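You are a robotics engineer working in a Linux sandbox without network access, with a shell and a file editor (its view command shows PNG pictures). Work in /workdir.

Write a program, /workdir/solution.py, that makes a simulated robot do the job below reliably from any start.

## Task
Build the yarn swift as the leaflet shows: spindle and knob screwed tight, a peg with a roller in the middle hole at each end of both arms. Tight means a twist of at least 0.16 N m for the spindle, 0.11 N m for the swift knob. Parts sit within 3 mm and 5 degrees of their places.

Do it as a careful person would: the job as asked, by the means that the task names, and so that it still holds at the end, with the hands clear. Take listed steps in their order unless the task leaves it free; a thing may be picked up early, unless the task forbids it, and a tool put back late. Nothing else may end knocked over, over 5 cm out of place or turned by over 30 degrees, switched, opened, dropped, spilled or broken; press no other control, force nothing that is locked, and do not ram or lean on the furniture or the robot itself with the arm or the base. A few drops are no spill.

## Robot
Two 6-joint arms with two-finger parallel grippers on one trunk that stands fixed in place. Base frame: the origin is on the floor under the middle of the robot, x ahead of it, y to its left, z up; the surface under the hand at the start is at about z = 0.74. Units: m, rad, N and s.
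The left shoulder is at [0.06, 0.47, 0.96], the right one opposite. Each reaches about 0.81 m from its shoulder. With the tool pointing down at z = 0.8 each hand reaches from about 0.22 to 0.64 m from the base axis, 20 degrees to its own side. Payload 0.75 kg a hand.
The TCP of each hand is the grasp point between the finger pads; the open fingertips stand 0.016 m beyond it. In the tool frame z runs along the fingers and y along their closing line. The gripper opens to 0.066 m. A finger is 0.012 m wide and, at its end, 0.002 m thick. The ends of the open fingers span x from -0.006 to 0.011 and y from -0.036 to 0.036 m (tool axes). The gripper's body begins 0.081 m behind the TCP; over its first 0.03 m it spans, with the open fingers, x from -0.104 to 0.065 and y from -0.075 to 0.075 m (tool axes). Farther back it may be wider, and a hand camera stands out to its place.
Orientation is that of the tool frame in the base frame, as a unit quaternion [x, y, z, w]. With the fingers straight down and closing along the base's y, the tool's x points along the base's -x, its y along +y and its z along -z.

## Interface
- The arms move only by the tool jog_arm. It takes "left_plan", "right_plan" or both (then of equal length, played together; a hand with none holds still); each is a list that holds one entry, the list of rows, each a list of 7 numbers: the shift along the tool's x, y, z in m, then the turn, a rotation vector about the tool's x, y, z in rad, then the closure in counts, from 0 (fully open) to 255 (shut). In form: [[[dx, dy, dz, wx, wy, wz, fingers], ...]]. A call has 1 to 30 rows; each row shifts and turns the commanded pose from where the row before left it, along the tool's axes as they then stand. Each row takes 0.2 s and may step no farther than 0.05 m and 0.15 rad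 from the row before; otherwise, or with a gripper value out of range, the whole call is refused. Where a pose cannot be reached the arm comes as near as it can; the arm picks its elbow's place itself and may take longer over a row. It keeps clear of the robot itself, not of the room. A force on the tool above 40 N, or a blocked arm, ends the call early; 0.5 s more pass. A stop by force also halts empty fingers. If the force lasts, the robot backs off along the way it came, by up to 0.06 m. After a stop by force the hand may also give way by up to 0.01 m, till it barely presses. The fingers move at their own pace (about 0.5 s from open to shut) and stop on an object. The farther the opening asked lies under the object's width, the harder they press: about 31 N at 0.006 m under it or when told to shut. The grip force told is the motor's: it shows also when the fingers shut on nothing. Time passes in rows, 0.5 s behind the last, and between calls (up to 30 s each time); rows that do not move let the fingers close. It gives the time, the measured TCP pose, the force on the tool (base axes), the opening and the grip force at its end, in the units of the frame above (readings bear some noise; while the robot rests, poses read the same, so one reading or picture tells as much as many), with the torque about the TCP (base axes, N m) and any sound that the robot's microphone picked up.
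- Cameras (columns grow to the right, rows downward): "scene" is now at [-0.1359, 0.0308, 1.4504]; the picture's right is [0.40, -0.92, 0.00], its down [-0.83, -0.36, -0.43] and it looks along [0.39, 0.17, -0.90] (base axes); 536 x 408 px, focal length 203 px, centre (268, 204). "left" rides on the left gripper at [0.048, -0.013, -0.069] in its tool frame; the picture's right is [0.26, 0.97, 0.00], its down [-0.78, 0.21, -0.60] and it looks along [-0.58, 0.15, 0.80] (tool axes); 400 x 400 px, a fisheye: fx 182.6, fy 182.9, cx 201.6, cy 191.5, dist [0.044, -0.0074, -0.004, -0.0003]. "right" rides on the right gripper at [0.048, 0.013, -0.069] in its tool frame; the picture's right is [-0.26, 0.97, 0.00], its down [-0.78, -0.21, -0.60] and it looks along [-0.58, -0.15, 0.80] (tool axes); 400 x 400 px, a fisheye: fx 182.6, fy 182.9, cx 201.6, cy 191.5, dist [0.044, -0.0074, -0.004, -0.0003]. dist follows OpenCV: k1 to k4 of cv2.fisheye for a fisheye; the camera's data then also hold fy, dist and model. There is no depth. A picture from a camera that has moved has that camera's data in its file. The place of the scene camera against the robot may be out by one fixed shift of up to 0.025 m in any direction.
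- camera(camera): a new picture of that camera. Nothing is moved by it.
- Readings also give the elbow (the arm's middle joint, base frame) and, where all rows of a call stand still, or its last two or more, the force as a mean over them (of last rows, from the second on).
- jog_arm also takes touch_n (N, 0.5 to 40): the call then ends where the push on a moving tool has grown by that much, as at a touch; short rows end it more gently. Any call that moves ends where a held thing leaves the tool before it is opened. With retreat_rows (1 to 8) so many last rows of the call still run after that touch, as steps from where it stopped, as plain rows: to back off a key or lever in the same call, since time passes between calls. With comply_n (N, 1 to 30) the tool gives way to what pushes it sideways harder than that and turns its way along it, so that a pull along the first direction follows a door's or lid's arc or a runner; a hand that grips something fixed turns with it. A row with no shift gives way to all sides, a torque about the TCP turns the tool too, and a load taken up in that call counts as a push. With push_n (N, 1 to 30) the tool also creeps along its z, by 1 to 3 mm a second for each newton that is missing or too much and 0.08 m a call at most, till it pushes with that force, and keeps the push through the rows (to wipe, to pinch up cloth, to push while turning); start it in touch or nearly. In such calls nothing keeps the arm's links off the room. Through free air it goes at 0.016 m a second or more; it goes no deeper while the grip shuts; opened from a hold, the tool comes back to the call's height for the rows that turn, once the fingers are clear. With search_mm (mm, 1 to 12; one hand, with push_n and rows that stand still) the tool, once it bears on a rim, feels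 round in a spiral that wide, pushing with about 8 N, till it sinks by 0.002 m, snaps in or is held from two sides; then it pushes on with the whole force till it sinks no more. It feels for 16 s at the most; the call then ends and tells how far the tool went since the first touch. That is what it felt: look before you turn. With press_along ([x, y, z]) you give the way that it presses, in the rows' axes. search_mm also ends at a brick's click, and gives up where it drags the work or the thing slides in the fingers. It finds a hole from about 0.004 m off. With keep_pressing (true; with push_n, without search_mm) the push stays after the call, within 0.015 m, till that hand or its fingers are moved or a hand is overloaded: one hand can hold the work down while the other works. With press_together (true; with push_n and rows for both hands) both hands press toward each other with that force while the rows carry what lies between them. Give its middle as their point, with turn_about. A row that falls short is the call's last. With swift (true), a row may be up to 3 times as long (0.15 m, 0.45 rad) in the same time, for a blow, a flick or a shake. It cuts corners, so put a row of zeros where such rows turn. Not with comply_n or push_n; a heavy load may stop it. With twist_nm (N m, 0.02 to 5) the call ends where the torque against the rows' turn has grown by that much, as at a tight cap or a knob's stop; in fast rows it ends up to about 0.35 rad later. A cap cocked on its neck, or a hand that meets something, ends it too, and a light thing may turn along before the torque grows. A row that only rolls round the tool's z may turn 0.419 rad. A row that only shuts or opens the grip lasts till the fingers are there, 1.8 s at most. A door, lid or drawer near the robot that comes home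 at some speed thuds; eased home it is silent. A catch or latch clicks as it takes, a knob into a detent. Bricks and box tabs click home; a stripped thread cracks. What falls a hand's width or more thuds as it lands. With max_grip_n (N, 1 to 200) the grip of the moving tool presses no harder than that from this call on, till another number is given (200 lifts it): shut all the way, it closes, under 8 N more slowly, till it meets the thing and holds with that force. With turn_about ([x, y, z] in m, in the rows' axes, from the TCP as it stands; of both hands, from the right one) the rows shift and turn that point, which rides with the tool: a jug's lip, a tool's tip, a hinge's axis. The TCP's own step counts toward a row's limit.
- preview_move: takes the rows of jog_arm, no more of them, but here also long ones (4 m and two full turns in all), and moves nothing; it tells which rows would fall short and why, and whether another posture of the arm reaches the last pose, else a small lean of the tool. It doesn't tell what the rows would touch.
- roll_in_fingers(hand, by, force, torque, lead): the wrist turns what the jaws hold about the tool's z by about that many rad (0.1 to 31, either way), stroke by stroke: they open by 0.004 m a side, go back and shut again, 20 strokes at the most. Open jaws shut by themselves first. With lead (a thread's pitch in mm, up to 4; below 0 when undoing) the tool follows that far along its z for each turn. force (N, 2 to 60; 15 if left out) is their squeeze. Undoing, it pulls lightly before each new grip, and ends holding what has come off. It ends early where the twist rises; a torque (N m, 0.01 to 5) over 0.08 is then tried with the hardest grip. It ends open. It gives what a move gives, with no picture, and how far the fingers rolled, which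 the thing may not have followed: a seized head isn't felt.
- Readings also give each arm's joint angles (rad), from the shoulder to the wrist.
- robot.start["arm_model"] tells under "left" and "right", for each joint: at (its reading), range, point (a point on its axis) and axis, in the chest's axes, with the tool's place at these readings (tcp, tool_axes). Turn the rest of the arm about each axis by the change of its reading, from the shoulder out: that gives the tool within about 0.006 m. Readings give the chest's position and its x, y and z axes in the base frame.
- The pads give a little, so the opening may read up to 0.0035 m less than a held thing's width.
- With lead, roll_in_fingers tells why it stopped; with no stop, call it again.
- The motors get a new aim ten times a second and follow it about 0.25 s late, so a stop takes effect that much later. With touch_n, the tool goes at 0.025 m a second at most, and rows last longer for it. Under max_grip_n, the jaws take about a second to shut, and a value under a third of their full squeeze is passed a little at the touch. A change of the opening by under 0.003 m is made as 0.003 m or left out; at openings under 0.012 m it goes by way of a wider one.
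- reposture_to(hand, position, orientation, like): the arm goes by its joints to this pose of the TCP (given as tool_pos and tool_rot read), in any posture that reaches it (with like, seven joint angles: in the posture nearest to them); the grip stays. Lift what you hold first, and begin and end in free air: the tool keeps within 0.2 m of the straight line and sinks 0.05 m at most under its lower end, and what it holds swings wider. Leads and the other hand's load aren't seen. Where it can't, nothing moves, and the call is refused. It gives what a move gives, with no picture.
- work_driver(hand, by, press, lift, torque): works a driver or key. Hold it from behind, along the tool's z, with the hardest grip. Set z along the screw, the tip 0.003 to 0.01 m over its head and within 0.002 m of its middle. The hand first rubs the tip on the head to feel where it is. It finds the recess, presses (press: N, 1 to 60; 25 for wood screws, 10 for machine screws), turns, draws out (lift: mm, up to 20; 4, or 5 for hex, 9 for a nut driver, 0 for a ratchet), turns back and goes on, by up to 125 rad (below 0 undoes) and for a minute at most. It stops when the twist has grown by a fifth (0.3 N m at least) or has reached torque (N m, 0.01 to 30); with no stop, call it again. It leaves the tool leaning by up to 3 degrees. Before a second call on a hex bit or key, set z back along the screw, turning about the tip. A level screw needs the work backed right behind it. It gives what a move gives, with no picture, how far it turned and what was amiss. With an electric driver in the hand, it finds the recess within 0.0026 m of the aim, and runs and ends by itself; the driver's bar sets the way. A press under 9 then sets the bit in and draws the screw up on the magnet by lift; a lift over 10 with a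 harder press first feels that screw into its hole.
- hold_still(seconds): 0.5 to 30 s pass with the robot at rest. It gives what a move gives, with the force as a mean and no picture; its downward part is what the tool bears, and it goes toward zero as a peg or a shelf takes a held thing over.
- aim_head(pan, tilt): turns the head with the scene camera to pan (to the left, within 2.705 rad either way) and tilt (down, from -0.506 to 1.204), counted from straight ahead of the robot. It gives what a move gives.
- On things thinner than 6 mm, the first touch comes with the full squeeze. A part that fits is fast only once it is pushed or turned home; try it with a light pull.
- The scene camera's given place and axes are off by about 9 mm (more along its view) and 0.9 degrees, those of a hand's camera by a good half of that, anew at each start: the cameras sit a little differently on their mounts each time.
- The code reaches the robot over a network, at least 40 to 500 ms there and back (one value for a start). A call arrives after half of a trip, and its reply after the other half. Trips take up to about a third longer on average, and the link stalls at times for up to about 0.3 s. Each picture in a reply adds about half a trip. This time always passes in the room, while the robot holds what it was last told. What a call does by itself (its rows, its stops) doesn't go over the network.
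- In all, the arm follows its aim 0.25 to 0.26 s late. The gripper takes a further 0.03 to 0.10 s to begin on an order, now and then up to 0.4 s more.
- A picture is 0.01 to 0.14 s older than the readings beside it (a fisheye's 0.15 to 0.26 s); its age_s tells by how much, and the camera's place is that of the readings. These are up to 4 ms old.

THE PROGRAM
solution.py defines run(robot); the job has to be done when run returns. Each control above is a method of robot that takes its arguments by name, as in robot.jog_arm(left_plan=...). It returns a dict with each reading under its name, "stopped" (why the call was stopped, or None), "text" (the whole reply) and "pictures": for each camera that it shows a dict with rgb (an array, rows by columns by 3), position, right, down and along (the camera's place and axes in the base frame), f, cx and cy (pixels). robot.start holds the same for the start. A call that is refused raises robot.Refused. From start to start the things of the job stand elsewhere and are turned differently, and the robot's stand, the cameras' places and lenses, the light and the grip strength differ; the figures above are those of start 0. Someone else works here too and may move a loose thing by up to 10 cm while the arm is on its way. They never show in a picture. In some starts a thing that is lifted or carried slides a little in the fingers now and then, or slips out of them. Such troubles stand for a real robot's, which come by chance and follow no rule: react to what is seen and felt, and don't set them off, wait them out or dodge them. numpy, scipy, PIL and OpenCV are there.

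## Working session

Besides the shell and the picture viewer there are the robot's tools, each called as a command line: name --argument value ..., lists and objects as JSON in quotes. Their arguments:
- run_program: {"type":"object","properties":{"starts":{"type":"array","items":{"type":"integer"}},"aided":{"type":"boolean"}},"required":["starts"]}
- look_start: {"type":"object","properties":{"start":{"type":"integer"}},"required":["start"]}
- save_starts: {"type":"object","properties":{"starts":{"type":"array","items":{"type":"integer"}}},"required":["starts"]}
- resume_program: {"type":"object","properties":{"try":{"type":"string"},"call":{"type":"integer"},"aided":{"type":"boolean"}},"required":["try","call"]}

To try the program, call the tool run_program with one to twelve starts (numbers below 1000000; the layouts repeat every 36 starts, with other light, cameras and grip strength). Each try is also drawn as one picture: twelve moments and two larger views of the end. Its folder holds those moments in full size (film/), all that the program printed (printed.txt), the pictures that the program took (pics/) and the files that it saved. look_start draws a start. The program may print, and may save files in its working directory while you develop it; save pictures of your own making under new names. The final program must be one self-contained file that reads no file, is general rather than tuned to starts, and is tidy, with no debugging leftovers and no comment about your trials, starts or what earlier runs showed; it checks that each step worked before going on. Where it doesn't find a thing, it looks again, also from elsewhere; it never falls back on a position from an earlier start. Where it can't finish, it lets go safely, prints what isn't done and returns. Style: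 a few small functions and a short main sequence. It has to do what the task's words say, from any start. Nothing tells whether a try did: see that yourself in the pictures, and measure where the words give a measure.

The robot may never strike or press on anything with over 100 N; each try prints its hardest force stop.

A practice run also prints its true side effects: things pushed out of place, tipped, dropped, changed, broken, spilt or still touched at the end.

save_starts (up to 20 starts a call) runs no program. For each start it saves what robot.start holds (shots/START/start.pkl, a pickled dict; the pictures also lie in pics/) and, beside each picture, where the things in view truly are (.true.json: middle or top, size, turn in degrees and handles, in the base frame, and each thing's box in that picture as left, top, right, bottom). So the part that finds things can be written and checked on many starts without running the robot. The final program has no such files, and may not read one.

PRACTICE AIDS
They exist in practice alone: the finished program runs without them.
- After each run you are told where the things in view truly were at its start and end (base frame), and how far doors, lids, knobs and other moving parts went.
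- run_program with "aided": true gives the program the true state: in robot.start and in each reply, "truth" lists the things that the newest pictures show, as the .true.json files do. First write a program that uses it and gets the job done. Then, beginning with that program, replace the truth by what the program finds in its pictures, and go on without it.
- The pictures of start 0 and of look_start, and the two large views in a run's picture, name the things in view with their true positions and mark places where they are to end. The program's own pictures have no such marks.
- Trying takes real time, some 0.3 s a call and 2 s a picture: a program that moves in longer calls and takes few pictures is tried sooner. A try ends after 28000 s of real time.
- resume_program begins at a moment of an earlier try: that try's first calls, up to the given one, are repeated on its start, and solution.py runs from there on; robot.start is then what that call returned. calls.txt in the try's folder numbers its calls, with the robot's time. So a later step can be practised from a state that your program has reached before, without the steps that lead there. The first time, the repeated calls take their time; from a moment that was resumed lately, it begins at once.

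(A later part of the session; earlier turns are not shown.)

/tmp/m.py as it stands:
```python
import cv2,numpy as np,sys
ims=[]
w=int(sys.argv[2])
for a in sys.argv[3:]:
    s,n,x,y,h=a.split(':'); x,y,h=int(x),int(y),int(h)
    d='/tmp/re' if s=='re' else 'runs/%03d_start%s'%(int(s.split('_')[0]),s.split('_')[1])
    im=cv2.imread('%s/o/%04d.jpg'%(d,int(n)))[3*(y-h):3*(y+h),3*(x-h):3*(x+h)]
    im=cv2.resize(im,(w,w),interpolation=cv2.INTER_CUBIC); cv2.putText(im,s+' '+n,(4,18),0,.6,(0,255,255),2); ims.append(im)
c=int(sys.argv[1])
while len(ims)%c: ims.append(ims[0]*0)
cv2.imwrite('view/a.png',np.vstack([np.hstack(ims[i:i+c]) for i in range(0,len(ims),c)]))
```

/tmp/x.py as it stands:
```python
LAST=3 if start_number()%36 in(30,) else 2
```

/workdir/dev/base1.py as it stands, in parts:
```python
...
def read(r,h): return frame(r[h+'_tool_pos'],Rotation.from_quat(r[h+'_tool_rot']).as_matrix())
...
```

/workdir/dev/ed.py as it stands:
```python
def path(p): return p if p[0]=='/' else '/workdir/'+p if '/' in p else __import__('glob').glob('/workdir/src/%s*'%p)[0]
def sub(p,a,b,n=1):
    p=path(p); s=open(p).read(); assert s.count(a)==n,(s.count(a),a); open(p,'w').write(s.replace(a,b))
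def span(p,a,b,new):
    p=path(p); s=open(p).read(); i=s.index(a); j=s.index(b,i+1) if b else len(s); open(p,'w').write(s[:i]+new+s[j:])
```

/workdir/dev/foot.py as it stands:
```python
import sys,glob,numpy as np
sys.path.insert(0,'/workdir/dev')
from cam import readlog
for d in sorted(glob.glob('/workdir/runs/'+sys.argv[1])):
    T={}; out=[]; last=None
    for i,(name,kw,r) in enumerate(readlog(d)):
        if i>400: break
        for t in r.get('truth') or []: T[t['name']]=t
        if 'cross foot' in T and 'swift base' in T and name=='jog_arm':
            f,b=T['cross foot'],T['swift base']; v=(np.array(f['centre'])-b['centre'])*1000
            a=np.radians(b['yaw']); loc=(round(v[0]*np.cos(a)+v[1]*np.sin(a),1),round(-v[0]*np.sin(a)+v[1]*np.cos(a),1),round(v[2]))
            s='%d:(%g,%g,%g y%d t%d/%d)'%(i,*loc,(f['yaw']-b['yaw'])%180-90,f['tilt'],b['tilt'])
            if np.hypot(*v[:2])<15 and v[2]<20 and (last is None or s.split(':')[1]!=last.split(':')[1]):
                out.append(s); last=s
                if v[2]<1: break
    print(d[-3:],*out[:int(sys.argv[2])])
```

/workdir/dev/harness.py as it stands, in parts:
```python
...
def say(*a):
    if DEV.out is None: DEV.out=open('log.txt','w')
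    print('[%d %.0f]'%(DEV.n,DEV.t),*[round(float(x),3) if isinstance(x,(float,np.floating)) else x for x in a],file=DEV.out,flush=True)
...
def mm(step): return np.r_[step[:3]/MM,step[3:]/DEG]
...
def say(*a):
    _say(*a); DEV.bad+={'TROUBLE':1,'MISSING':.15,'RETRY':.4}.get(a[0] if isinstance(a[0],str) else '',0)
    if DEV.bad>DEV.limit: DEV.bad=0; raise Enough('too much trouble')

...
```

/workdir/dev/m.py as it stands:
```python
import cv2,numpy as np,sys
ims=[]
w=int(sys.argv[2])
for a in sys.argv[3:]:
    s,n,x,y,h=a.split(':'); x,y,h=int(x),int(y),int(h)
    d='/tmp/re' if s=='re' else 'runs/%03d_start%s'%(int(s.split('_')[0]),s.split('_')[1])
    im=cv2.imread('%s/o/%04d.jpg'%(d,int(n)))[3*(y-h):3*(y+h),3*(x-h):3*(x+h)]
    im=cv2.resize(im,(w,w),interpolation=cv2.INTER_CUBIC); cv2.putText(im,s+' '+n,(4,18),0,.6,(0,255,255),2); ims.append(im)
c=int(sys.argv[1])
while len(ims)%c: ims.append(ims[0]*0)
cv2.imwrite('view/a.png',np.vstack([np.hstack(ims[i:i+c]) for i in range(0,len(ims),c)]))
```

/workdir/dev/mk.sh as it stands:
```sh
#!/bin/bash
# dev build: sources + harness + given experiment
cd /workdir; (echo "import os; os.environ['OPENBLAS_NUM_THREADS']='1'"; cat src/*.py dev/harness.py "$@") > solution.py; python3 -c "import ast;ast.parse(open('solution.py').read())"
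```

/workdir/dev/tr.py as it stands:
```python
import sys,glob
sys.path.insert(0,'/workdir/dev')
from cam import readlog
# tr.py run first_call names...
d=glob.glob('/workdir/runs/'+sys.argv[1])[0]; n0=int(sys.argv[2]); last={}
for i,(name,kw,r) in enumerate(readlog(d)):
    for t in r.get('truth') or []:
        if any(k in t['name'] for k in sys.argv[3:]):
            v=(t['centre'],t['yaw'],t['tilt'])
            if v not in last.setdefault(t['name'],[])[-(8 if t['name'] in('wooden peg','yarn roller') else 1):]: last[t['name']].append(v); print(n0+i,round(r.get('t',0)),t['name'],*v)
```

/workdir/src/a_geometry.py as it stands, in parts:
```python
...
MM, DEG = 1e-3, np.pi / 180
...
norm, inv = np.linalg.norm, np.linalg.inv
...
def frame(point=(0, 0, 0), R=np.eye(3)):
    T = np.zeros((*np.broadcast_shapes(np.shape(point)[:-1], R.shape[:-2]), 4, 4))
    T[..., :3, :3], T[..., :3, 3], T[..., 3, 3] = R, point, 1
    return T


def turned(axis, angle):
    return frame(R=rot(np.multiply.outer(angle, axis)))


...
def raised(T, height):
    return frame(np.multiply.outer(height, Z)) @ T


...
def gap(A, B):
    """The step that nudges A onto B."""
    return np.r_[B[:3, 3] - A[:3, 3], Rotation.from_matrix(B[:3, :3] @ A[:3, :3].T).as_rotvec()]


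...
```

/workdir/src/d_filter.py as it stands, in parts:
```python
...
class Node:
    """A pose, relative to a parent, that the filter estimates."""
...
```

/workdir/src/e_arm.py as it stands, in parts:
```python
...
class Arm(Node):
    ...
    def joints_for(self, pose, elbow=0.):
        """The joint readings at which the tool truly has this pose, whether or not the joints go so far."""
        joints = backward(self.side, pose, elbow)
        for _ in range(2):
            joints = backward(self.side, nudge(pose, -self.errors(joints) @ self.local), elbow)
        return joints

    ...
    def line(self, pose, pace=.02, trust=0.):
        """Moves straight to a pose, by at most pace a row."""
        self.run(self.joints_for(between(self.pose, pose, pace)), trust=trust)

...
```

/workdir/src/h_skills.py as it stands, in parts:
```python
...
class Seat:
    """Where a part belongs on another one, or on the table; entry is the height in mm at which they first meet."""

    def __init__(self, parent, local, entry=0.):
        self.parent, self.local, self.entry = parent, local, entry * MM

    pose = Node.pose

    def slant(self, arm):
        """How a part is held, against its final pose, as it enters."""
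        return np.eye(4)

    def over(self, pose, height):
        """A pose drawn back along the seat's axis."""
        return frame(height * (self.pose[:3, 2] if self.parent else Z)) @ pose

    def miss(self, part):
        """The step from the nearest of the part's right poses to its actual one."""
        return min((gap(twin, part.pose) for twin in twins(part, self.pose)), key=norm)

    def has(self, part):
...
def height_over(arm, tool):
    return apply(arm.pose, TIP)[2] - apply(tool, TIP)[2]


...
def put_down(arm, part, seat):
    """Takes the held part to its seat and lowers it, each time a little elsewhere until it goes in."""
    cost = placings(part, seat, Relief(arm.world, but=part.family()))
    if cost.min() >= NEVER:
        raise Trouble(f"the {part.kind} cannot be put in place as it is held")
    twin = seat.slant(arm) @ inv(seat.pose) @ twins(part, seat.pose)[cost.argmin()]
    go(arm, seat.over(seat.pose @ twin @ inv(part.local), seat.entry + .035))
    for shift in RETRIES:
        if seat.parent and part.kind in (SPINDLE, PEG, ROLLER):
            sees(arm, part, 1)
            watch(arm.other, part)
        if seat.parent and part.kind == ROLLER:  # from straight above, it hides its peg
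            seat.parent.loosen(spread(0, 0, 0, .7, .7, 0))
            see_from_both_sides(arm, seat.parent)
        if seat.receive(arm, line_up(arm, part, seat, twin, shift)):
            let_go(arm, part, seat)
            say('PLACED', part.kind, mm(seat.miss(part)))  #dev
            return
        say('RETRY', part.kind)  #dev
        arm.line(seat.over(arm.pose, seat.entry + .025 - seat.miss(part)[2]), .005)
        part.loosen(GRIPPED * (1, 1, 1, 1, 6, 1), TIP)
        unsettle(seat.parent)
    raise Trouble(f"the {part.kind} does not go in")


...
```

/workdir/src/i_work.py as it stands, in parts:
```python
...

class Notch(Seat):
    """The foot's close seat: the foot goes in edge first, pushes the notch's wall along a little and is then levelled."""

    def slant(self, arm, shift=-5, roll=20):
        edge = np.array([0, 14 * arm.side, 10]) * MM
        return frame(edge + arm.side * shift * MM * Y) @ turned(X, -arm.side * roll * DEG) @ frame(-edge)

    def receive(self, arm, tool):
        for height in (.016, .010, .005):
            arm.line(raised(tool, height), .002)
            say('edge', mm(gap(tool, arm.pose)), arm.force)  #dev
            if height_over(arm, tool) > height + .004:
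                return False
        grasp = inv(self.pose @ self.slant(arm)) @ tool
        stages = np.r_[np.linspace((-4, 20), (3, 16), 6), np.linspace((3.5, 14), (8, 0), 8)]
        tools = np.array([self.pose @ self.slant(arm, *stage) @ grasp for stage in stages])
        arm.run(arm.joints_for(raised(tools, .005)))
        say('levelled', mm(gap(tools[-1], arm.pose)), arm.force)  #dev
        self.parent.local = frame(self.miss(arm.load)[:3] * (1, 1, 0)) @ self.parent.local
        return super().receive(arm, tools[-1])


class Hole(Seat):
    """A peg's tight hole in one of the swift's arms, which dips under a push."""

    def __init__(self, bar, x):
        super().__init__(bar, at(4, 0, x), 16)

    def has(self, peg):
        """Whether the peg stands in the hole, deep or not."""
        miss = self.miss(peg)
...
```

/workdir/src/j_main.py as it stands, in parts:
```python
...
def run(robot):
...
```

run_program --starts '[138,142,121,137]' --aided true

```text
start 138: the program ran to its end; ended at 887 s after 510 calls; force stops 0; side effects: none; picture: runs/040_start138/film.png
truly, at the start (base frame, m): swift base middle [0.455, 0.369, 0.75], turned -145.0 degrees; cross foot middle [0.408, 0.51, 0.75], turned 2.0 degrees; riser sleeve middle [0.271, -0.136, 0.75], turned -62.0 degrees; thrust washer middle [0.428, 0.218, 0.744], turned -23.0 degrees; pale arm middle [0.452, 0.605, 0.75], turned 0.0 degrees; red arm middle [0.45, 0.719, 0.75], turned 161.0 degrees; top washer middle [0.451, -0.226, 0.744], turned 36.0 degrees; wooden peg middle [0.461, 0.069, 0.786], turned -93.0 degrees; yarn roller middle [0.221, 0.071, 0.765], turned -123.0 degrees; wooden peg middle [0.459, 0.025, 0.786], turned -93.0 degrees; yarn roller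 middle [0.325, 0.079, 0.765], turned -124.0 degrees; wooden peg middle [0.457, -0.02, 0.786], turned -93.0 degrees; yarn roller middle [0.384, 0.014, 0.765], turned -80.0 degrees; wooden peg middle [0.455, -0.065, 0.786], turned -93.0 degrees; yarn roller middle [0.314, -0.053, 0.765], turned -179.0 degrees; spindle middle [0.514, 0.038, 0.751], turned -169.0 degrees
truly, at the end (base frame, m): swift base middle [0.423, 0.312, 0.75], turned -125.0 degrees; cross foot middle [0.423, 0.313, 0.75], turned -34.0 degrees; riser sleeve middle [0.271, -0.136, 0.75], turned -62.0 degrees; thrust washer middle [0.393, 0.431, 0.744], turned -6.0 degrees; pale arm middle [0.452, 0.605, 0.75], turned 0.0 degrees; red arm middle [0.45, 0.719, 0.75], turned 161.0 degrees; top washer middle [0.451, -0.226, 0.744], turned 36.0 degrees; wooden peg middle [0.461, 0.069, 0.786], turned -93.0 degrees; yarn roller middle [0.221, 0.071, 0.765], turned -123.0 degrees; wooden peg middle [0.459, 0.024, 0.786], turned -93.0 degrees; yarn roller middle [0.325, 0.079, 0.765], turned -124.0 degrees; wooden peg middle [0.457, -0.021, 0.786], turned -92.0 degrees; yarn roller middle [0.384, 0.014, 0.765], turned -80.0 degrees; wooden peg middle [0.455, -0.066, 0.786], turned -92.0 degrees; yarn roller middle [0.314, -0.053, 0.765], turned -179.0 degrees; spindle middle [0.423, 0.312, 0.794], turned -39.0 degrees

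start 142: the program ran to its end; ended at 307 s after 144 calls; force stops 0; side effects: none; picture: runs/040_start142/film.png
truly, at the start (base frame, m): swift base middle [0.498, 0.135, 0.75], turned -55.0 degrees; cross foot middle [0.593, 0.346, 0.75], turned -4.0 degrees; riser sleeve middle [0.319, 0.006, 0.75], turned -78.0 degrees; thrust washer middle [0.43, -0.086, 0.744], turned -33.0 degrees; pale arm middle [0.519, 0.407, 0.75], turned -2.0 degrees; red arm middle [0.504, 0.477, 0.75], turned -1.0 degrees; top washer middle [0.289, -0.092, 0.744], turned 101.0 degrees; wooden peg middle [0.621, -0.156, 0.786], turned -119.0 degrees; yarn roller middle [0.357, -0.122, 0.765], turned -75.0 degrees; wooden peg middle [0.599, -0.195, 0.786], turned -119.0 degrees; yarn roller middle [0.431, -0.226, 0.765], turned -68.0 degrees; wooden peg middle [0.577, -0.235, 0.786], turned -119.0 degrees; yarn roller middle [0.477, -0.327, 0.765], turned -107.0 degrees; wooden peg middle [0.556, -0.274, 0.786], turned -119.0 degrees; yarn roller middle [0.359, -0.323, 0.765], turned -102.0 degrees; spindle middle [0.731, -0.181, 0.751], turned -123.0 degrees
truly, at the end (base frame, m): swift base middle [0.426, 0.127, 0.75], turned -110.0 degrees; cross foot middle [0.426, 0.127, 0.75], turned -19.0 degrees; riser sleeve middle [0.319, 0.006, 0.75], turned -78.0 degrees; thrust washer middle [0.43, -0.086, 0.744], turned -33.0 degrees; pale arm middle [0.519, 0.407, 0.75], turned -2.0 degrees; red arm middle [0.504, 0.477, 0.75], turned -1.0 degrees; top washer middle [0.289, -0.092, 0.744], turned 101.0 degrees; wooden peg middle [0.621, -0.156, 0.786], turned -119.0 degrees; yarn roller middle [0.357, -0.122, 0.765], turned -75.0 degrees; wooden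 peg middle [0.599, -0.195, 0.786], turned -119.0 degrees; yarn roller middle [0.431, -0.226, 0.765], turned -68.0 degrees; wooden peg middle [0.577, -0.235, 0.786], turned -119.0 degrees; yarn roller middle [0.477, -0.327, 0.765], turned -107.0 degrees; wooden peg middle [0.556, -0.274, 0.786], turned -119.0 degrees; yarn roller middle [0.359, -0.323, 0.765], turned -102.0 degrees; spindle middle [0.731, -0.181, 0.751], turned -123.0 degrees

start 121: the program ran to its end; ended at 259 s after 129 calls; force stops 0; side effects: none; picture: runs/040_start121/film.png
truly, at the start (base frame, m): swift base middle [0.457, 0.21, 0.75], turned 86.0 degrees; cross foot middle [0.535, 0.4, 0.75], turned -180.0 degrees; riser sleeve middle [0.598, 0.064, 0.75], turned 45.0 degrees; thrust washer middle [0.3, 0.208, 0.744], turned -179.0 degrees; pale arm middle [0.467, 0.476, 0.75], turned -170.0 degrees; red arm middle [0.402, 0.607, 0.75], turned 5.0 degrees; top washer middle [0.334, -0.176, 0.744], turned 15.0 degrees; wooden peg middle [0.534, -0.058, 0.786], turned -90.0 degrees; yarn roller middle [0.432, -0.004, 0.765], turned -97.0 degrees; wooden peg middle [0.534, -0.103, 0.786], turned -90.0 degrees; yarn roller middle [0.426, -0.1, 0.765], turned -91.0 degrees; wooden peg middle [0.533, -0.148, 0.786], turned -90.0 degrees; yarn roller middle [0.463, -0.237, 0.765], turned -87.0 degrees; wooden peg middle [0.533, -0.193, 0.786], turned -90.0 degrees; yarn roller middle [0.599, -0.261, 0.765], turned -171.0 degrees; spindle middle [0.661, -0.073, 0.751], turned -25.0 degrees
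truly, at the end (base frame, m): swift base middle [0.398, 0.124, 0.75], turned 77.0 degrees; cross foot middle [0.399, 0.124, 0.75], turned 167.0 degrees; riser sleeve middle [0.598, 0.064, 0.75], turned 45.0 degrees; thrust washer middle [0.3, 0.208, 0.744], turned -179.0 degrees; pale arm middle [0.467, 0.476, 0.75], turned -170.0 degrees; red arm middle [0.402, 0.607, 0.75], turned 5.0 degrees; top washer middle [0.334, -0.176, 0.744], turned 15.0 degrees; wooden peg middle [0.534, -0.058, 0.786], turned -90.0 degrees; yarn roller middle [0.432, -0.004, 0.765], turned -97.0 degrees; wooden peg middle [0.534, -0.103, 0.786], turned -90.0 degrees; yarn roller middle [0.426, -0.1, 0.765], turned -91.0 degrees; wooden peg middle [0.533, -0.148, 0.786], turned -90.0 degrees; yarn roller middle [0.463, -0.237, 0.765], turned -87.0 degrees; wooden peg middle [0.533, -0.193, 0.786], turned -90.0 degrees; yarn roller middle [0.599, -0.261, 0.765], turned -171.0 degrees; spindle middle [0.661, -0.073, 0.751], turned -25.0 degrees

start 137: the program ran to its end; ended at 259 s after 153 calls; force stops 0; side effects: none; picture: runs/040_start137/film.png
truly, at the start (base frame, m): swift base middle [0.474, 0.329, 0.75], turned 140.0 degrees; cross foot middle [0.482, 0.511, 0.75], turned 170.0 degrees; riser sleeve middle [0.236, 0.179, 0.75], turned -173.0 degrees; thrust washer middle [0.278, 0.327, 0.744], turned -80.0 degrees; pale arm middle [0.464, 0.624, 0.75], turned -1.0 degrees; red arm middle [0.469, 0.75, 0.75], turned -15.0 degrees; top washer middle [0.436, -0.028, 0.744], turned -158.0 degrees; wooden peg middle [0.6, 0.083, 0.786], turned -83.0 degrees; yarn roller middle [0.35, 0.142, 0.765], turned -66.0 degrees; wooden peg middle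 [0.606, 0.039, 0.786], turned -83.0 degrees; yarn roller middle [0.242, 0.073, 0.765], turned -127.0 degrees; wooden peg middle [0.611, -0.006, 0.786], turned -83.0 degrees; yarn roller middle [0.431, 0.078, 0.765], turned -120.0 degrees; wooden peg middle [0.616, -0.051, 0.786], turned -83.0 degrees; yarn roller middle [0.349, -0.051, 0.765], turned -72.0 degrees; spindle middle [0.51, 0.086, 0.751], turned 130.0 degrees
truly, at the end (base frame, m): swift base middle [0.401, 0.193, 0.75], turned 71.0 degrees; cross foot middle [0.401, 0.194, 0.75], turned 161.0 degrees; riser sleeve middle [0.236, 0.179, 0.75], turned -173.0 degrees; thrust washer middle [0.278, 0.327, 0.744], turned -80.0 degrees; pale arm middle [0.464, 0.624, 0.75], turned -1.0 degrees; red arm middle [0.469, 0.75, 0.75], turned -15.0 degrees; top washer middle [0.436, -0.028, 0.744], turned -158.0 degrees; wooden peg middle [0.6, 0.083, 0.786], turned -83.0 degrees; yarn roller middle [0.448, 0.446, 0.765], turned -21.0 degrees; wooden peg middle [0.606, 0.039, 0.786], turned -83.0 degrees; yarn roller middle [0.242, 0.073, 0.765], turned -127.0 degrees; wooden peg middle [0.611, -0.006, 0.786], turned -83.0 degrees; yarn roller middle [0.431, 0.078, 0.765], turned -120.0 degrees; wooden peg middle [0.616, -0.051, 0.786], turned -83.0 degrees; yarn roller middle [0.349, -0.051, 0.765], turned -72.0 degrees; spindle middle [0.304, 0.449, 0.751], turned -144.0 degrees
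```

```bash
cd /workdir && python3 dev/foot.py '040_*' 16 | cut -c1-500; grep -h "TROUBLE\|RETRY\|levelled\|NOT SEEN\|SHIFTED\|sink [123]" runs/040_*/log.txt | sed 's/  */ /g' | cut -c1-110 | head -30; ls view; python3 dev/m.py 3 520 39_142:257:200:165:160 39_142:260:200:165:160 39_142:266:200:165:160
```

```text
121 88:(-3.9,-0.9,16 y0 t20/0) 89:(-3.9,-0.9,16 y0 t21/0) 105:(-2.4,1.5,16 y0 t20/0) 106:(-2.9,-0.7,15 y0 t20/0) 120:(0.2,-1,7 y0 t3/0) 121:(0,0,0 y0 t0/0)
137 142:(-3.5,0.9,16 y0 t21/0) 143:(-3.2,-0.1,9 y1 t21/0) 144:(0,0,6 y0 t1/0) 145:(0,0,1 y0 t1/0) 146:(0.9,0.3,0 y0 t1/0)
138 150:(3.9,-2.1,16 y1 t20/0) 151:(4.2,-0.7,14 y1 t20/10) 159:(4.5,-2.9,16 y1 t20/6) 160:(4.8,-1.6,12 y1 t20/19) 176:(3.6,0.1,15 y1 t20/0) 177:(4.2,-0.7,10 y1 t20/0) 178:(0.6,-0.8,3 y-1 t0/0) 179:(-0.8,-0.6,2 y0 t0/0) 180:(-0.2,-1.4,2 y0 t0/0) 181:(-0,0,0 y1 t0/0)
142 132:(5,0.8,17 y0 t20/0) 133:(5.4,-0.2,11 y0 t20/0) 134:(5.4,-0.2,7 y0 t20/0) 135:(-0.9,-0.3,3 y0 t0/0) 136:(-0,0,1 y0 t0/0) 137:(-0,0,0 y0 t0/0)
[89 191] RETRY cross foot
[106 220] RETRY cross foot
[120 245] levelled [-2.7 -1.6 4.3 -0.1 0.4 -0.1] [-2.4 2. 1.2]
[109 194] NOT SEEN swift base 493.978 [0.0, 0.0, 0.0]
[144 247] levelled [-1. 1.1 5.1 -0.1 0.4 0.6] [-2.5 3.3 0.4]
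[151 308] RETRY cross foot
[160 322] RETRY cross foot
[166 330] NOT SEEN cross foot 207.325 [0.0, 0.0, 0.0]
[166 330] TROUBLE the cross foot is not where it was thought to be
[178 351] levelled [-1.7 -1.4 2.4 -0.2 0.6 -0.1] [ 4.2 -1.9 -2.1]
[247 476] NOT SEEN spindle 0.0 [0.0, 0.0, 0.0]
[135 290] levelled [-0.4 0. 5.2 -0.1 0.1 0.4] [-3.4 2.3 0.4]
[137 297] sink 1 1.812 [-0.2 -0.4 -0. 0.1 0.3 0.4] [ 0.4 -0.3 4.3]
all0.png
all1.png
all2.png
b.png
left.png
map0.png
map1.png
right.png
```

View /workdir/view/a.png

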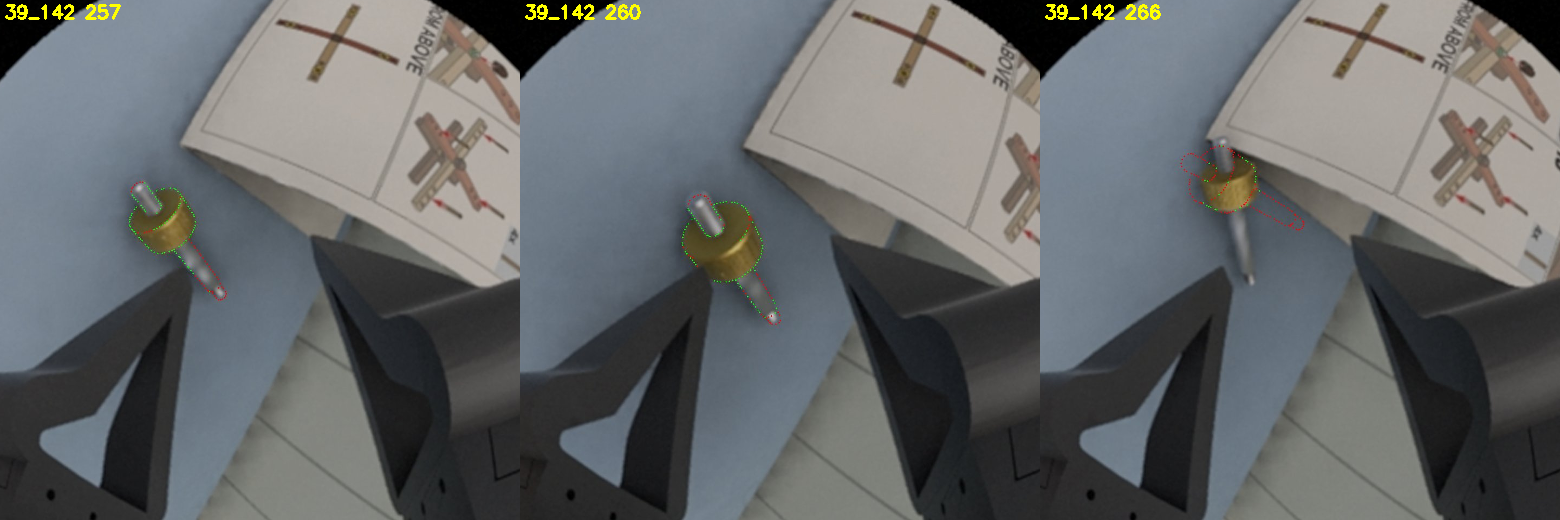

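```bash
cd /workdir && for s in 121 138 137 142; do awk '/done swift base/{f=1} /done cross foot/{f=0} f' runs/040_start$s/log.txt | grep "LINE UP\|edge" | awk '/LINE UP/{l=$0;next}{if(l)print l;l="";print}' | sed 's/  */ /g; s/\[ /[/g' | cut -c1-90; done
```

```text
[86 185] LINE UP [0.1 0. 25.1] [-0.2 -0.3 -0. ]
[87 188] edge [-1.8 1.6 15.2 0.3 0.4 -0.1] [-3.8 1.1 1.1]
[88 189] edge [0.7 -0.6 10.6 -0.2 -0.2 -0.1] [-3.5 1. 0.7]
[89 191] edge [0.8 -1.3 9.7 -0.5 -0.2 -0.3] [-1.3 1.9 4.4]
[103 214] LINE UP [-0.5 0. 24.4] [-0.2 -0.1 0.1]
[104 217] edge [-1.2 1. 15.5 0.2 0.5 0.1] [-4.2 2.8 1.2]
[105 218] edge [-0.7 0.9 10.4 0.3 0.5 0.2] [-3.7 3.6 1.3]
[106 220] edge [1.7 0. 9.8 -0.1 -0.2 0.1] [-2.4 2. 4.3]
[116 236] LINE UP [0. -0.9 24.2] [-0.1 -0.2 -0. ]
[117 238] edge [-0.2 0.2 14.9 -0.1 -0. -0.1] [0.2 -1. 0.1]
[118 240] edge [-0.8 1. 9.8 0.2 0.3 0. ] [-3.3 1.1 1.5]
[119 241] edge [-0.8 0.3 8. -0.1 0.3 0.1] [-2.4 2.2 6.9]
[148 303] LINE UP [-0.1 0.1 24.7] [0.1 0.3 -0.2]
[149 306] edge [-0.7 0.6 15.9 -0.1 0.2 -0.1] [0.5 -0.4 1.3]
[150 307] edge [-1.4 0.9 10.6 -0. 0.4 0.1] [-0.5 0.5 2.6]
[151 308] edge [1.3 -0.6 10.6 -0.6 -0.3 0.5] [-2.1 0.6 9.2]
[157 317] LINE UP [-0.4 -0.4 23. ] [-0.1 0.1 -0.2]
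[158 319] edge [-1.1 0. 15.9 -0.1 0.1 0.1] [0.1 -0.9 0.7]
[159 321] edge [-1. -0.6 10.8 -0.3 0.3 0.1] [-2. 1.1 6.4]
[160 322] edge [2.9 -2.9 10.7 -0.6 -0.7 0.4] [-1.6 -0.3 9.3]
[174 342] LINE UP [0.1 -0.2 24.5] [0.4 0.4 -0.2]
[175 345] edge [0. 0.3 15.3 -0.1 0.2 0.1] [1.1 0.8 0.5]
[176 346] edge [-0. -0.2 9.5 -0.1 0.1 0.3] [1.2 0.2 1.3]
[177 348] edge [-0.4 0. 4.7 -0.1 0.3 0.4] [0.3 -1.3 0.7]
[140 239] LINE UP [0.1 -0.4 24.3] [-0.1 -0.2 -0. ]
[141 241] edge [-0.7 0.1 15.6 0. 0.1 -0.1] [-0.2 -0.6 0.9]
[142 242] edge [-0.6 0.9 10.2 0.1 0.5 0.1] [-3.5 1.8 2.2]
[143 244] edge [0.2 1. 4.3 -0.1 0. 0.4] [0.7 -1. 0.9]
[131 282] LINE UP [0.6 -0. 24.6] [0.2 0.1 -0.1]
[132 284] edge [0.4 1.1 15.2 0.1 -0.1 0.1] [-0.1 -0.1 1.2]
[133 285] edge [-1. 1. 9.5 0. 0.4 0.4] [-1.9 1.6 0.4]
[134 287] edge [-0.3 0.6 4.7 0.1 0.5 0.5] [-4.1 2.2 1.6]
```

```bash
cd /workdir && cat > /tmp/e.py <<'E'
exec(open('/workdir/dev/ed.py').read())
sub('h_','''    pose = Node.pose

    def slant(self, arm):
        """How a part is held, against its final pose, as it enters."""
        return np.eye(4)

''','''    pose = Node.pose
    beside = np.eye(4)  # where a part enters, against its final pose

''')
sub('h_','twin = seat.slant(arm) @ inv','twin = seat.beside @ inv')
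span('i_','class Notch(Seat):','class Hole(Seat):','''class Notch(Seat):
    """The foot's close seat in the base, which is too light to be felt for.

    The foot straddles the base beside the notch, dips one edge in, pushes the far wall along a little and is levelled.
    """

    beside = frame(-7 * MM * Y)

    def receive(self, arm, tool):
        arm.line(raised(tool, .014), .003)
        say('astride', mm(gap(tool, arm.pose)), arm.force)  #dev
        if height_over(arm, tool) > .017:
            return False
        keys, edge = [(0, 14, 0), (0, 5.5, 18), (10, 5.5, 15), (15, 5, 0)], np.array([0, 14, 10]) * MM
        stages = np.vstack([np.linspace(*pair, 9)[1:] for pair in zip(keys, keys[1:])])
        steps = [frame(edge + (shift * Y + height * Z) * MM) @ turned(X, -roll * DEG) for shift, height, roll in stages]
        tools = self.pose @ steps @ frame(-edge) @ inv(self.pose) @ tool
        arm.run(arm.joints_for(tools[:8])); say('dipped', mm(gap(tools[7], arm.pose)), arm.force); tools = tools[8:]  #dev
        arm.run(arm.joints_for(tools))
        say('levelled', mm(gap(tools[-1], arm.pose)), arm.force)  #dev
        self.parent.local = frame(self.miss(arm.load)[:3] * (1, 1, 0)) @ self.parent.local
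        return super().receive(arm, raised(tools[-1], -.005))


''')
E
python3 /tmp/e.py; echo LAST=2 > /tmp/x.py; bash dev/mk.sh /tmp/x.py; grep -h "TROUBLE\|route\|GRIP\|PLACED\|MAKE\|NOT SEEN\|SHIFTED\|RETRY" runs/040_start138/log.txt | sed 's/  */ /g' | cut -c1-100 | tail -16; grep -h "PLACED cross\|NOT SEEN" runs/040_*/log.txt
```

```text
[184 356] route spindle 1000.0 stop 0 left pitch 0.0
[184 356] route spindle 6.672 stop 21 left pitch 115.0
[184 356] MAKE WAY peg block
[184 356] route peg block 1.675 stop 0 left pitch -10.0
[194 381] GRIP peg block 59.8
[207 400] PLACED peg block [-0.3 0.7 0. -0. -0. 0.1]
[207 400] route spindle 6.681 stop 21 left pitch 115.0
[217 421] GRIP spindle 26.8
[231 444] PLACED spindle [-2.1 1.3 0. -0.1 -0. 0.8]
[231 444] route spindle 4.678 stop 0 left pitch 45.0
[241 462] GRIP spindle 26.7
[247 476] NOT SEEN spindle 0.0 [0.0, 0.0, 0.0]
[260 496] PLACED spindle [-0.2 0.3 -0.4 0.3 0.2 -0.1]
[260 496] route peg block 1.015 stop 0 left pitch -20.0
[270 515] GRIP peg block 59.7
[282 534] PLACED peg block [ 0.6 -0.6 0. 0. 0. -0.2]
[126 252] PLACED cross foot [ 0.1  0.2  0.8 -0.1  0.4 -0.1]
[109 194] NOT SEEN swift base 493.978 [0.0, 0.0, 0.0]
[150 254] PLACED cross foot [0.  0.3 1.  0.2 0.5 0.1]
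[166 330] NOT SEEN cross foot 207.325 [0.0, 0.0, 0.0]
[183 356] PLACED cross foot [ 0.1  0.4  0.   0.1  0.8 -0.1]
[247 476] NOT SEEN spindle 0.0 [0.0, 0.0, 0.0]
[141 301] PLACED cross foot [-0.2 -0.5  1.1  0.8  0.2  0. ]
```

run_program --starts '[138,121,133,141]' --aided true

```text
start 138: the program ran to its end; ended at 328 s after 162 calls; force stops 0; side effects: none; picture: runs/041_start138/film.png
truly, at the start (base frame, m): swift base middle [0.455, 0.369, 0.75], turned -145.0 degrees; cross foot middle [0.408, 0.51, 0.75], turned 2.0 degrees; riser sleeve middle [0.271, -0.136, 0.75], turned -62.0 degrees; thrust washer middle [0.428, 0.218, 0.744], turned -23.0 degrees; pale arm middle [0.452, 0.605, 0.75], turned 0.0 degrees; red arm middle [0.45, 0.719, 0.75], turned 161.0 degrees; top washer middle [0.451, -0.226, 0.744], turned 36.0 degrees; wooden peg middle [0.461, 0.069, 0.786], turned -93.0 degrees; yarn roller middle [0.221, 0.071, 0.765], turned -123.0 degrees; wooden peg middle [0.459, 0.025, 0.786], turned -93.0 degrees; yarn roller middle [0.325, 0.079, 0.765], turned -124.0 degrees; wooden peg middle [0.457, -0.02, 0.786], turned -93.0 degrees; yarn roller middle [0.384, 0.014, 0.765], turned -80.0 degrees; wooden peg middle [0.455, -0.065, 0.786], turned -93.0 degrees; yarn roller middle [0.314, -0.053, 0.765], turned -179.0 degrees; spindle middle [0.514, 0.038, 0.751], turned -169.0 degrees
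truly, at the end (base frame, m): swift base middle [0.424, 0.316, 0.75], turned -125.0 degrees; cross foot middle [0.424, 0.316, 0.75], turned -35.0 degrees; riser sleeve middle [0.271, -0.136, 0.75], turned -62.0 degrees; thrust washer middle [0.393, 0.43, 0.744], turned -7.0 degrees; pale arm middle [0.452, 0.605, 0.75], turned 0.0 degrees; red arm middle [0.45, 0.719, 0.75], turned 161.0 degrees; top washer middle [0.451, -0.226, 0.744], turned 36.0 degrees; wooden peg middle [0.461, 0.069, 0.786], turned -93.0 degrees; yarn roller middle [0.221, 0.071, 0.765], turned -123.0 degrees; wooden peg middle [0.459, 0.025, 0.786], turned -93.0 degrees; yarn roller middle [0.325, 0.079, 0.765], turned -124.0 degrees; wooden peg middle [0.457, -0.02, 0.786], turned -93.0 degrees; yarn roller middle [0.384, 0.014, 0.765], turned -80.0 degrees; wooden peg middle [0.455, -0.065, 0.786], turned -93.0 degrees; yarn roller middle [0.314, -0.053, 0.765], turned -179.0 degrees; spindle middle [0.514, 0.038, 0.751], turned -169.0 degrees

start 121: the program ran to its end; ended at 242 s after 116 calls; force stops 0; side effects: none; picture: runs/041_start121/film.png
truly, at the start (base frame, m): swift base middle [0.457, 0.21, 0.75], turned 86.0 degrees; cross foot middle [0.535, 0.4, 0.75], turned -180.0 degrees; riser sleeve middle [0.598, 0.064, 0.75], turned 45.0 degrees; thrust washer middle [0.3, 0.208, 0.744], turned -179.0 degrees; pale arm middle [0.467, 0.476, 0.75], turned -170.0 degrees; red arm middle [0.402, 0.607, 0.75], turned 5.0 degrees; top washer middle [0.334, -0.176, 0.744], turned 15.0 degrees; wooden peg middle [0.534, -0.058, 0.786], turned -90.0 degrees; yarn roller middle [0.432, -0.004, 0.765], turned -97.0 degrees; wooden peg middle [0.534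, -0.103, 0.786], turned -90.0 degrees; yarn roller middle [0.426, -0.1, 0.765], turned -91.0 degrees; wooden peg middle [0.533, -0.148, 0.786], turned -90.0 degrees; yarn roller middle [0.463, -0.237, 0.765], turned -87.0 degrees; wooden peg middle [0.533, -0.193, 0.786], turned -90.0 degrees; yarn roller middle [0.599, -0.261, 0.765], turned -171.0 degrees; spindle middle [0.661, -0.073, 0.751], turned -25.0 degrees
truly, at the end (base frame, m): swift base middle [0.398, 0.128, 0.75], turned 78.0 degrees; cross foot middle [0.398, 0.128, 0.75], turned 168.0 degrees; riser sleeve middle [0.598, 0.064, 0.75], turned 45.0 degrees; thrust washer middle [0.3, 0.208, 0.744], turned -179.0 degrees; pale arm middle [0.467, 0.476, 0.75], turned -170.0 degrees; red arm middle [0.402, 0.607, 0.75], turned 5.0 degrees; top washer middle [0.334, -0.176, 0.744], turned 15.0 degrees; wooden peg middle [0.534, -0.058, 0.786], turned -90.0 degrees; yarn roller middle [0.432, -0.004, 0.765], turned -97.0 degrees; wooden peg middle [0.534, -0.103, 0.786], turned -90.0 degrees; yarn roller middle [0.426, -0.1, 0.765], turned -91.0 degrees; wooden peg middle [0.533, -0.148, 0.786], turned -90.0 degrees; yarn roller middle [0.463, -0.237, 0.765], turned -87.0 degrees; wooden peg middle [0.533, -0.193, 0.786], turned -90.0 degrees; yarn roller middle [0.599, -0.261, 0.765], turned -171.0 degrees; spindle middle [0.661, -0.073, 0.751], turned -25.0 degrees

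start 133: the program ran to its end; ended at 267 s after 135 calls; force stops 0; side effects: none; picture: runs/041_start133/film.png
truly, at the start (base frame, m): swift base middle [0.361, 0.258, 0.75], turned 70.0 degrees; cross foot middle [0.481, 0.326, 0.75], turned 86.0 degrees; riser sleeve middle [0.359, -0.011, 0.75], turned 77.0 degrees; thrust washer middle [0.226, -0.065, 0.744], turned -77.0 degrees; pale arm middle [0.433, 0.575, 0.75], turned -1.0 degrees; red arm middle [0.408, 0.655, 0.75], turned -5.0 degrees; top washer middle [0.373, -0.286, 0.744], turned -120.0 degrees; wooden peg middle [0.487, -0.049, 0.786], turned -92.0 degrees; yarn roller middle [0.315, 0.071, 0.765], turned -126.0 degrees; wooden peg middle [0.485, -0.094, 0.786], turned -92.0 degrees; yarn roller middle [0.383, -0.064, 0.765], turned -93.0 degrees; wooden peg middle [0.483, -0.139, 0.786], turned -92.0 degrees; yarn roller middle [0.236, 0.019, 0.765], turned -82.0 degrees; wooden peg middle [0.481, -0.184, 0.786], turned -92.0 degrees; yarn roller middle [0.335, -0.144, 0.765], turned -132.0 degrees; spindle middle [0.504, 0.094, 0.751], turned -11.0 degrees
truly, at the end (base frame, m): swift base middle [0.405, 0.187, 0.75], turned 83.0 degrees; cross foot middle [0.404, 0.187, 0.75], turned 173.0 degrees; riser sleeve middle [0.359, -0.011, 0.75], turned 77.0 degrees; thrust washer middle [0.226, -0.065, 0.744], turned -77.0 degrees; pale arm middle [0.433, 0.575, 0.75], turned -1.0 degrees; red arm middle [0.408, 0.655, 0.75], turned -5.0 degrees; top washer middle [0.373, -0.286, 0.744], turned -120.0 degrees; wooden peg middle [0.487, -0.049, 0.786], turned -92.0 degrees; yarn roller middle [0.315, 0.071, 0.765], turned -126.0 degrees; wooden peg middle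 [0.485, -0.094, 0.786], turned -92.0 degrees; yarn roller middle [0.383, -0.064, 0.765], turned -93.0 degrees; wooden peg middle [0.483, -0.139, 0.786], turned -92.0 degrees; yarn roller middle [0.236, 0.019, 0.765], turned -82.0 degrees; wooden peg middle [0.481, -0.184, 0.786], turned -92.0 degrees; yarn roller middle [0.335, -0.144, 0.765], turned -132.0 degrees; spindle middle [0.332, 0.436, 0.751], turned -180.0 degrees

start 141: the program ran to its end; ended at 377 s after 172 calls; force stops 0; side effects: none; picture: runs/041_start141/film.png
truly, at the start (base frame, m): swift base middle [0.585, 0.337, 0.75], turned -37.0 degrees; cross foot middle [0.406, 0.474, 0.75], turned 81.0 degrees; riser sleeve middle [0.483, -0.009, 0.75], turned -67.0 degrees; thrust washer middle [0.341, 0.242, 0.744], turned -84.0 degrees; pale arm middle [0.599, 0.647, 0.75], turned -2.0 degrees; red arm middle [0.574, 0.808, 0.75], turned 176.0 degrees; top washer middle [0.317, -0.124, 0.744], turned 151.0 degrees; wooden peg middle [0.574, 0.018, 0.786], turned -91.0 degrees; yarn roller middle [0.392, 0.162, 0.765], turned -24.0 degrees; wooden peg middle [0.573, -0.027, 0.786], turned -91.0 degrees; yarn roller middle [0.551, 0.131, 0.765], turned -77.0 degrees; wooden peg middle [0.571, -0.072, 0.786], turned -91.0 degrees; yarn roller middle [0.39, -0.092, 0.765], turned -87.0 degrees; wooden peg middle [0.57, -0.117, 0.786], turned -91.0 degrees; yarn roller middle [0.353, 0.014, 0.765], turned -133.0 degrees; spindle middle [0.642, 0.174, 0.751], turned 108.0 degrees
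truly, at the end (base frame, m): swift base middle [0.403, 0.159, 0.75], turned -131.0 degrees; cross foot middle [0.403, 0.159, 0.75], turned -41.0 degrees; riser sleeve middle [0.483, -0.009, 0.75], turned -67.0 degrees; thrust washer middle [0.325, 0.506, 0.744], turned -42.0 degrees; pale arm middle [0.599, 0.647, 0.75], turned -2.0 degrees; red arm middle [0.574, 0.808, 0.75], turned 176.0 degrees; top washer middle [0.317, -0.124, 0.744], turned 151.0 degrees; wooden peg middle [0.574, 0.018, 0.786], turned -91.0 degrees; yarn roller middle [0.491, 0.485, 0.765], turned 38.0 degrees; wooden peg middle [0.573, -0.027, 0.786], turned -91.0 degrees; yarn roller middle [0.551, 0.131, 0.765], turned -77.0 degrees; wooden peg middle [0.571, -0.072, 0.786], turned -91.0 degrees; yarn roller middle [0.39, -0.092, 0.765], turned -87.0 degrees; wooden peg middle [0.57, -0.117, 0.786], turned -91.0 degrees; yarn roller middle [0.353, 0.014, 0.765], turned -133.0 degrees; spindle middle [0.654, 0.179, 0.751], turned 32.0 degrees
```

```bash
cd /workdir && python3 dev/foot.py '041_*' 16 | cut -c1-500; grep -h "TROUBLE\|RETRY\|levelled\|astride\|dipped\|NOT SEEN\|SHIFTED\|sink [123]" runs/041_*/log.txt | sed 's/  */ /g' | cut -c1-110 | head -30
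```

```text
121 105:(-6.1,-0.4,14 y1 t0/0) 106:(-4.9,-1.1,10 y1 t17/0) 107:(0,0,5 y0 t1/0) 108:(0,0,0 y0 t0/0)
133 124:(-6.1,0.3,14 y0 t2/0) 125:(-4.1,0.5,10 y1 t18/0) 126:(1,0.1,5 y0 t2/0) 127:(-1,-0.1,0 y0 t0/0)
138 151:(5.6,-1,15 y0 t1/0) 152:(3.6,0.1,12 y1 t18/0) 153:(-0,0,5 y0 t1/0) 154:(-0,0,0 y0 t0/0)
141 153:(7.7,-1.2,19 y0 t1/0) 160:(5.6,-0.3,19 y1 t2/0) 161:(5,0.4,15 y0 t20/0) 162:(-0,0,6 y0 t2/0) 163:(-0.7,0.8,6 y0 t2/0) 164:(-0,0,1 y0 t1/0) 165:(-0,0,0 y0 t1/0)
[69 155] NOT SEEN swift base 299.576 [0.0, 0.0, 0.0]
[69 155] TROUBLE the swift base is not where it was thought to be
[76 170] NOT SEEN cross foot 235.895 [0.0, 0.0, 0.0]
[76 170] TROUBLE the cross foot is not where it was thought to be
[105 222] astride [-0.6 0.7 13.9 -0.2 -0.1 0. ] [ 1.3 -0.6 0.8]
[106 224] dipped [-0.8 1.6 -3. 0.5 -0. 0.1] [ 3.3 -3.7 -2. ]
[107 228] levelled [-2.1 0.3 -0.4 -0. 0.3 0.1] [-4. 4.4 0.6]
[76 171] NOT SEEN swift base 299.087 [0.0, 0.26, 0.23]
[76 171] TROUBLE the swift base is not where it was thought to be
[124 248] astride [ 0.2 0. 15. -0.1 0.3 -0.1] [-0.2 -0.4 1.3]
[125 251] dipped [ 0.3 0.5 -0.4 0.4 0. -0. ] [ 4.4 -2.4 -2.7]
[126 255] levelled [-1.3 -0. 0.5 0.1 0.1 0.3] [-3.3 2.1 0.4]
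[151 310] astride [-0.4 1.2 13.9 0.1 0.3 0. ] [ 0.4 -0.4 1.4]
[152 312] dipped [-0.5 1.2 -0.5 0.4 0.2 -0.1] [-4.1 1.2 -0.1]
[153 316] levelled [-1.4 -0.6 -1.6 0.1 0.3 -0.3] [ 3.3 -1.6 -2.5]
[76 195] SHIFTED yarn roller 190.385 [0.45, 0.53]
[153 337] astride [-0.4 0.6 17.5 0.2 0. 0.4] [-4. 3. 4.2]
[153 337] RETRY cross foot
[160 350] astride [ 0.1 1.7 16.5 0.3 0.3 0.1] [-2.3 2.4 5.4]
[161 352] dipped [-0.3 0.4 -0.1 0.2 0.1 -0.4] [-5.2 2.8 -0.6]
[162 356] levelled [-1.5 -0.5 -1.3 0.4 0.4 -0.1] [ 1.6 -1.7 -2.5]
[164 363] sink 1 -1.434 [-2.4 2.3 -0.2 1. 0.9 -0.3] [-2.8 2.4 1.8]
```

```bash
cd /workdir && cat > /tmp/e.py <<'E'
exec(open('/workdir/dev/ed.py').read())
sub('i_','''        arm.run(arm.joints_for(tools[:8])); say('dipped', mm(gap(tools[7], arm.pose)), arm.force); tools = tools[8:]  #dev
''','')
E
python3 /tmp/e.py; python3 dev/tr.py 041_start121 0 "swift base" "cross foot" | cut -c1-150 | head -24; H=12 dev/l 41 121 62 77 "approach\|SEEN "
```

```text
0 0 swift base [0.457, 0.21, 0.75] 86.0 0
0 0 cross foot [0.535, 0.4, 0.75] -180.0 0
57 139 swift base [0.457, 0.21, 0.782] 86.0 1
58 0 swift base [0.457, 0.21, 0.783] 86.0 1
59 142 swift base [0.397, 0.119, 0.784] 78.0 1
61 145 swift base [0.398, 0.118, 0.762] 77.0 0
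62 0 swift base [0.397, 0.119, 0.761] 77.0 0
63 147 swift base [0.397, 0.12, 0.752] 77.0 0
64 148 swift base [0.397, 0.12, 0.75] 77.0 0
75 170 cross foot [0.479, 0.386, 0.75] -180.0 0
76 0 cross foot [0.463, 0.382, 0.75] -180.0 0
77 172 cross foot [0.448, 0.378, 0.75] -180.0 0
92 200 cross foot [0.448, 0.377, 0.75] -180.0 0
93 202 cross foot [0.448, 0.377, 0.782] -180.0 0
94 0 cross foot [0.447, 0.377, 0.783] -180.0 0
95 206 cross foot [0.392, 0.11, 0.801] 168.0 1
97 209 cross foot [0.397, 0.113, 0.78] 167.0 0
99 213 cross foot [0.395, 0.112, 0.775] 168.0 0
100 0 cross foot [0.394, 0.112, 0.775] 168.0 0
101 216 cross foot [0.395, 0.113, 0.773] 168.0 1
103 219 cross foot [0.397, 0.113, 0.775] 168.0 0
104 0 cross foot [0.396, 0.113, 0.775] 168.0 0
105 222 cross foot [0.396, 0.114, 0.764] 168.0 0
106 224 swift base [0.396, 0.121, 0.75] 77.0 0
[62 145] LINE UP [0.5 -0.7 12.1] [0.3 -0.2 0. ]
[63 147] sink 0 1.957 [-1.4 0.9 -0. 0.5 0.3 -0. ] [-0.3 0. 1.2]
[64 148] sink 0 -0.249 [-0.8 1.5 -0. 0.5 0.3 -0. ] [-2.4 1.7 3.8]
[69 155] TROUBLE the swift base is not where it was thought to be
[70 157] MISSING ['swift base']
[73 164] VOTES [74, 98]
[73 164] CHECKPOINT done swift base
[73 164] route cross foot 0.31 stop 0 left pitch 0.0
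[76 170] TROUBLE the cross foot is not where it was thought to be
[77 172] MISSING ['cross foot']
```

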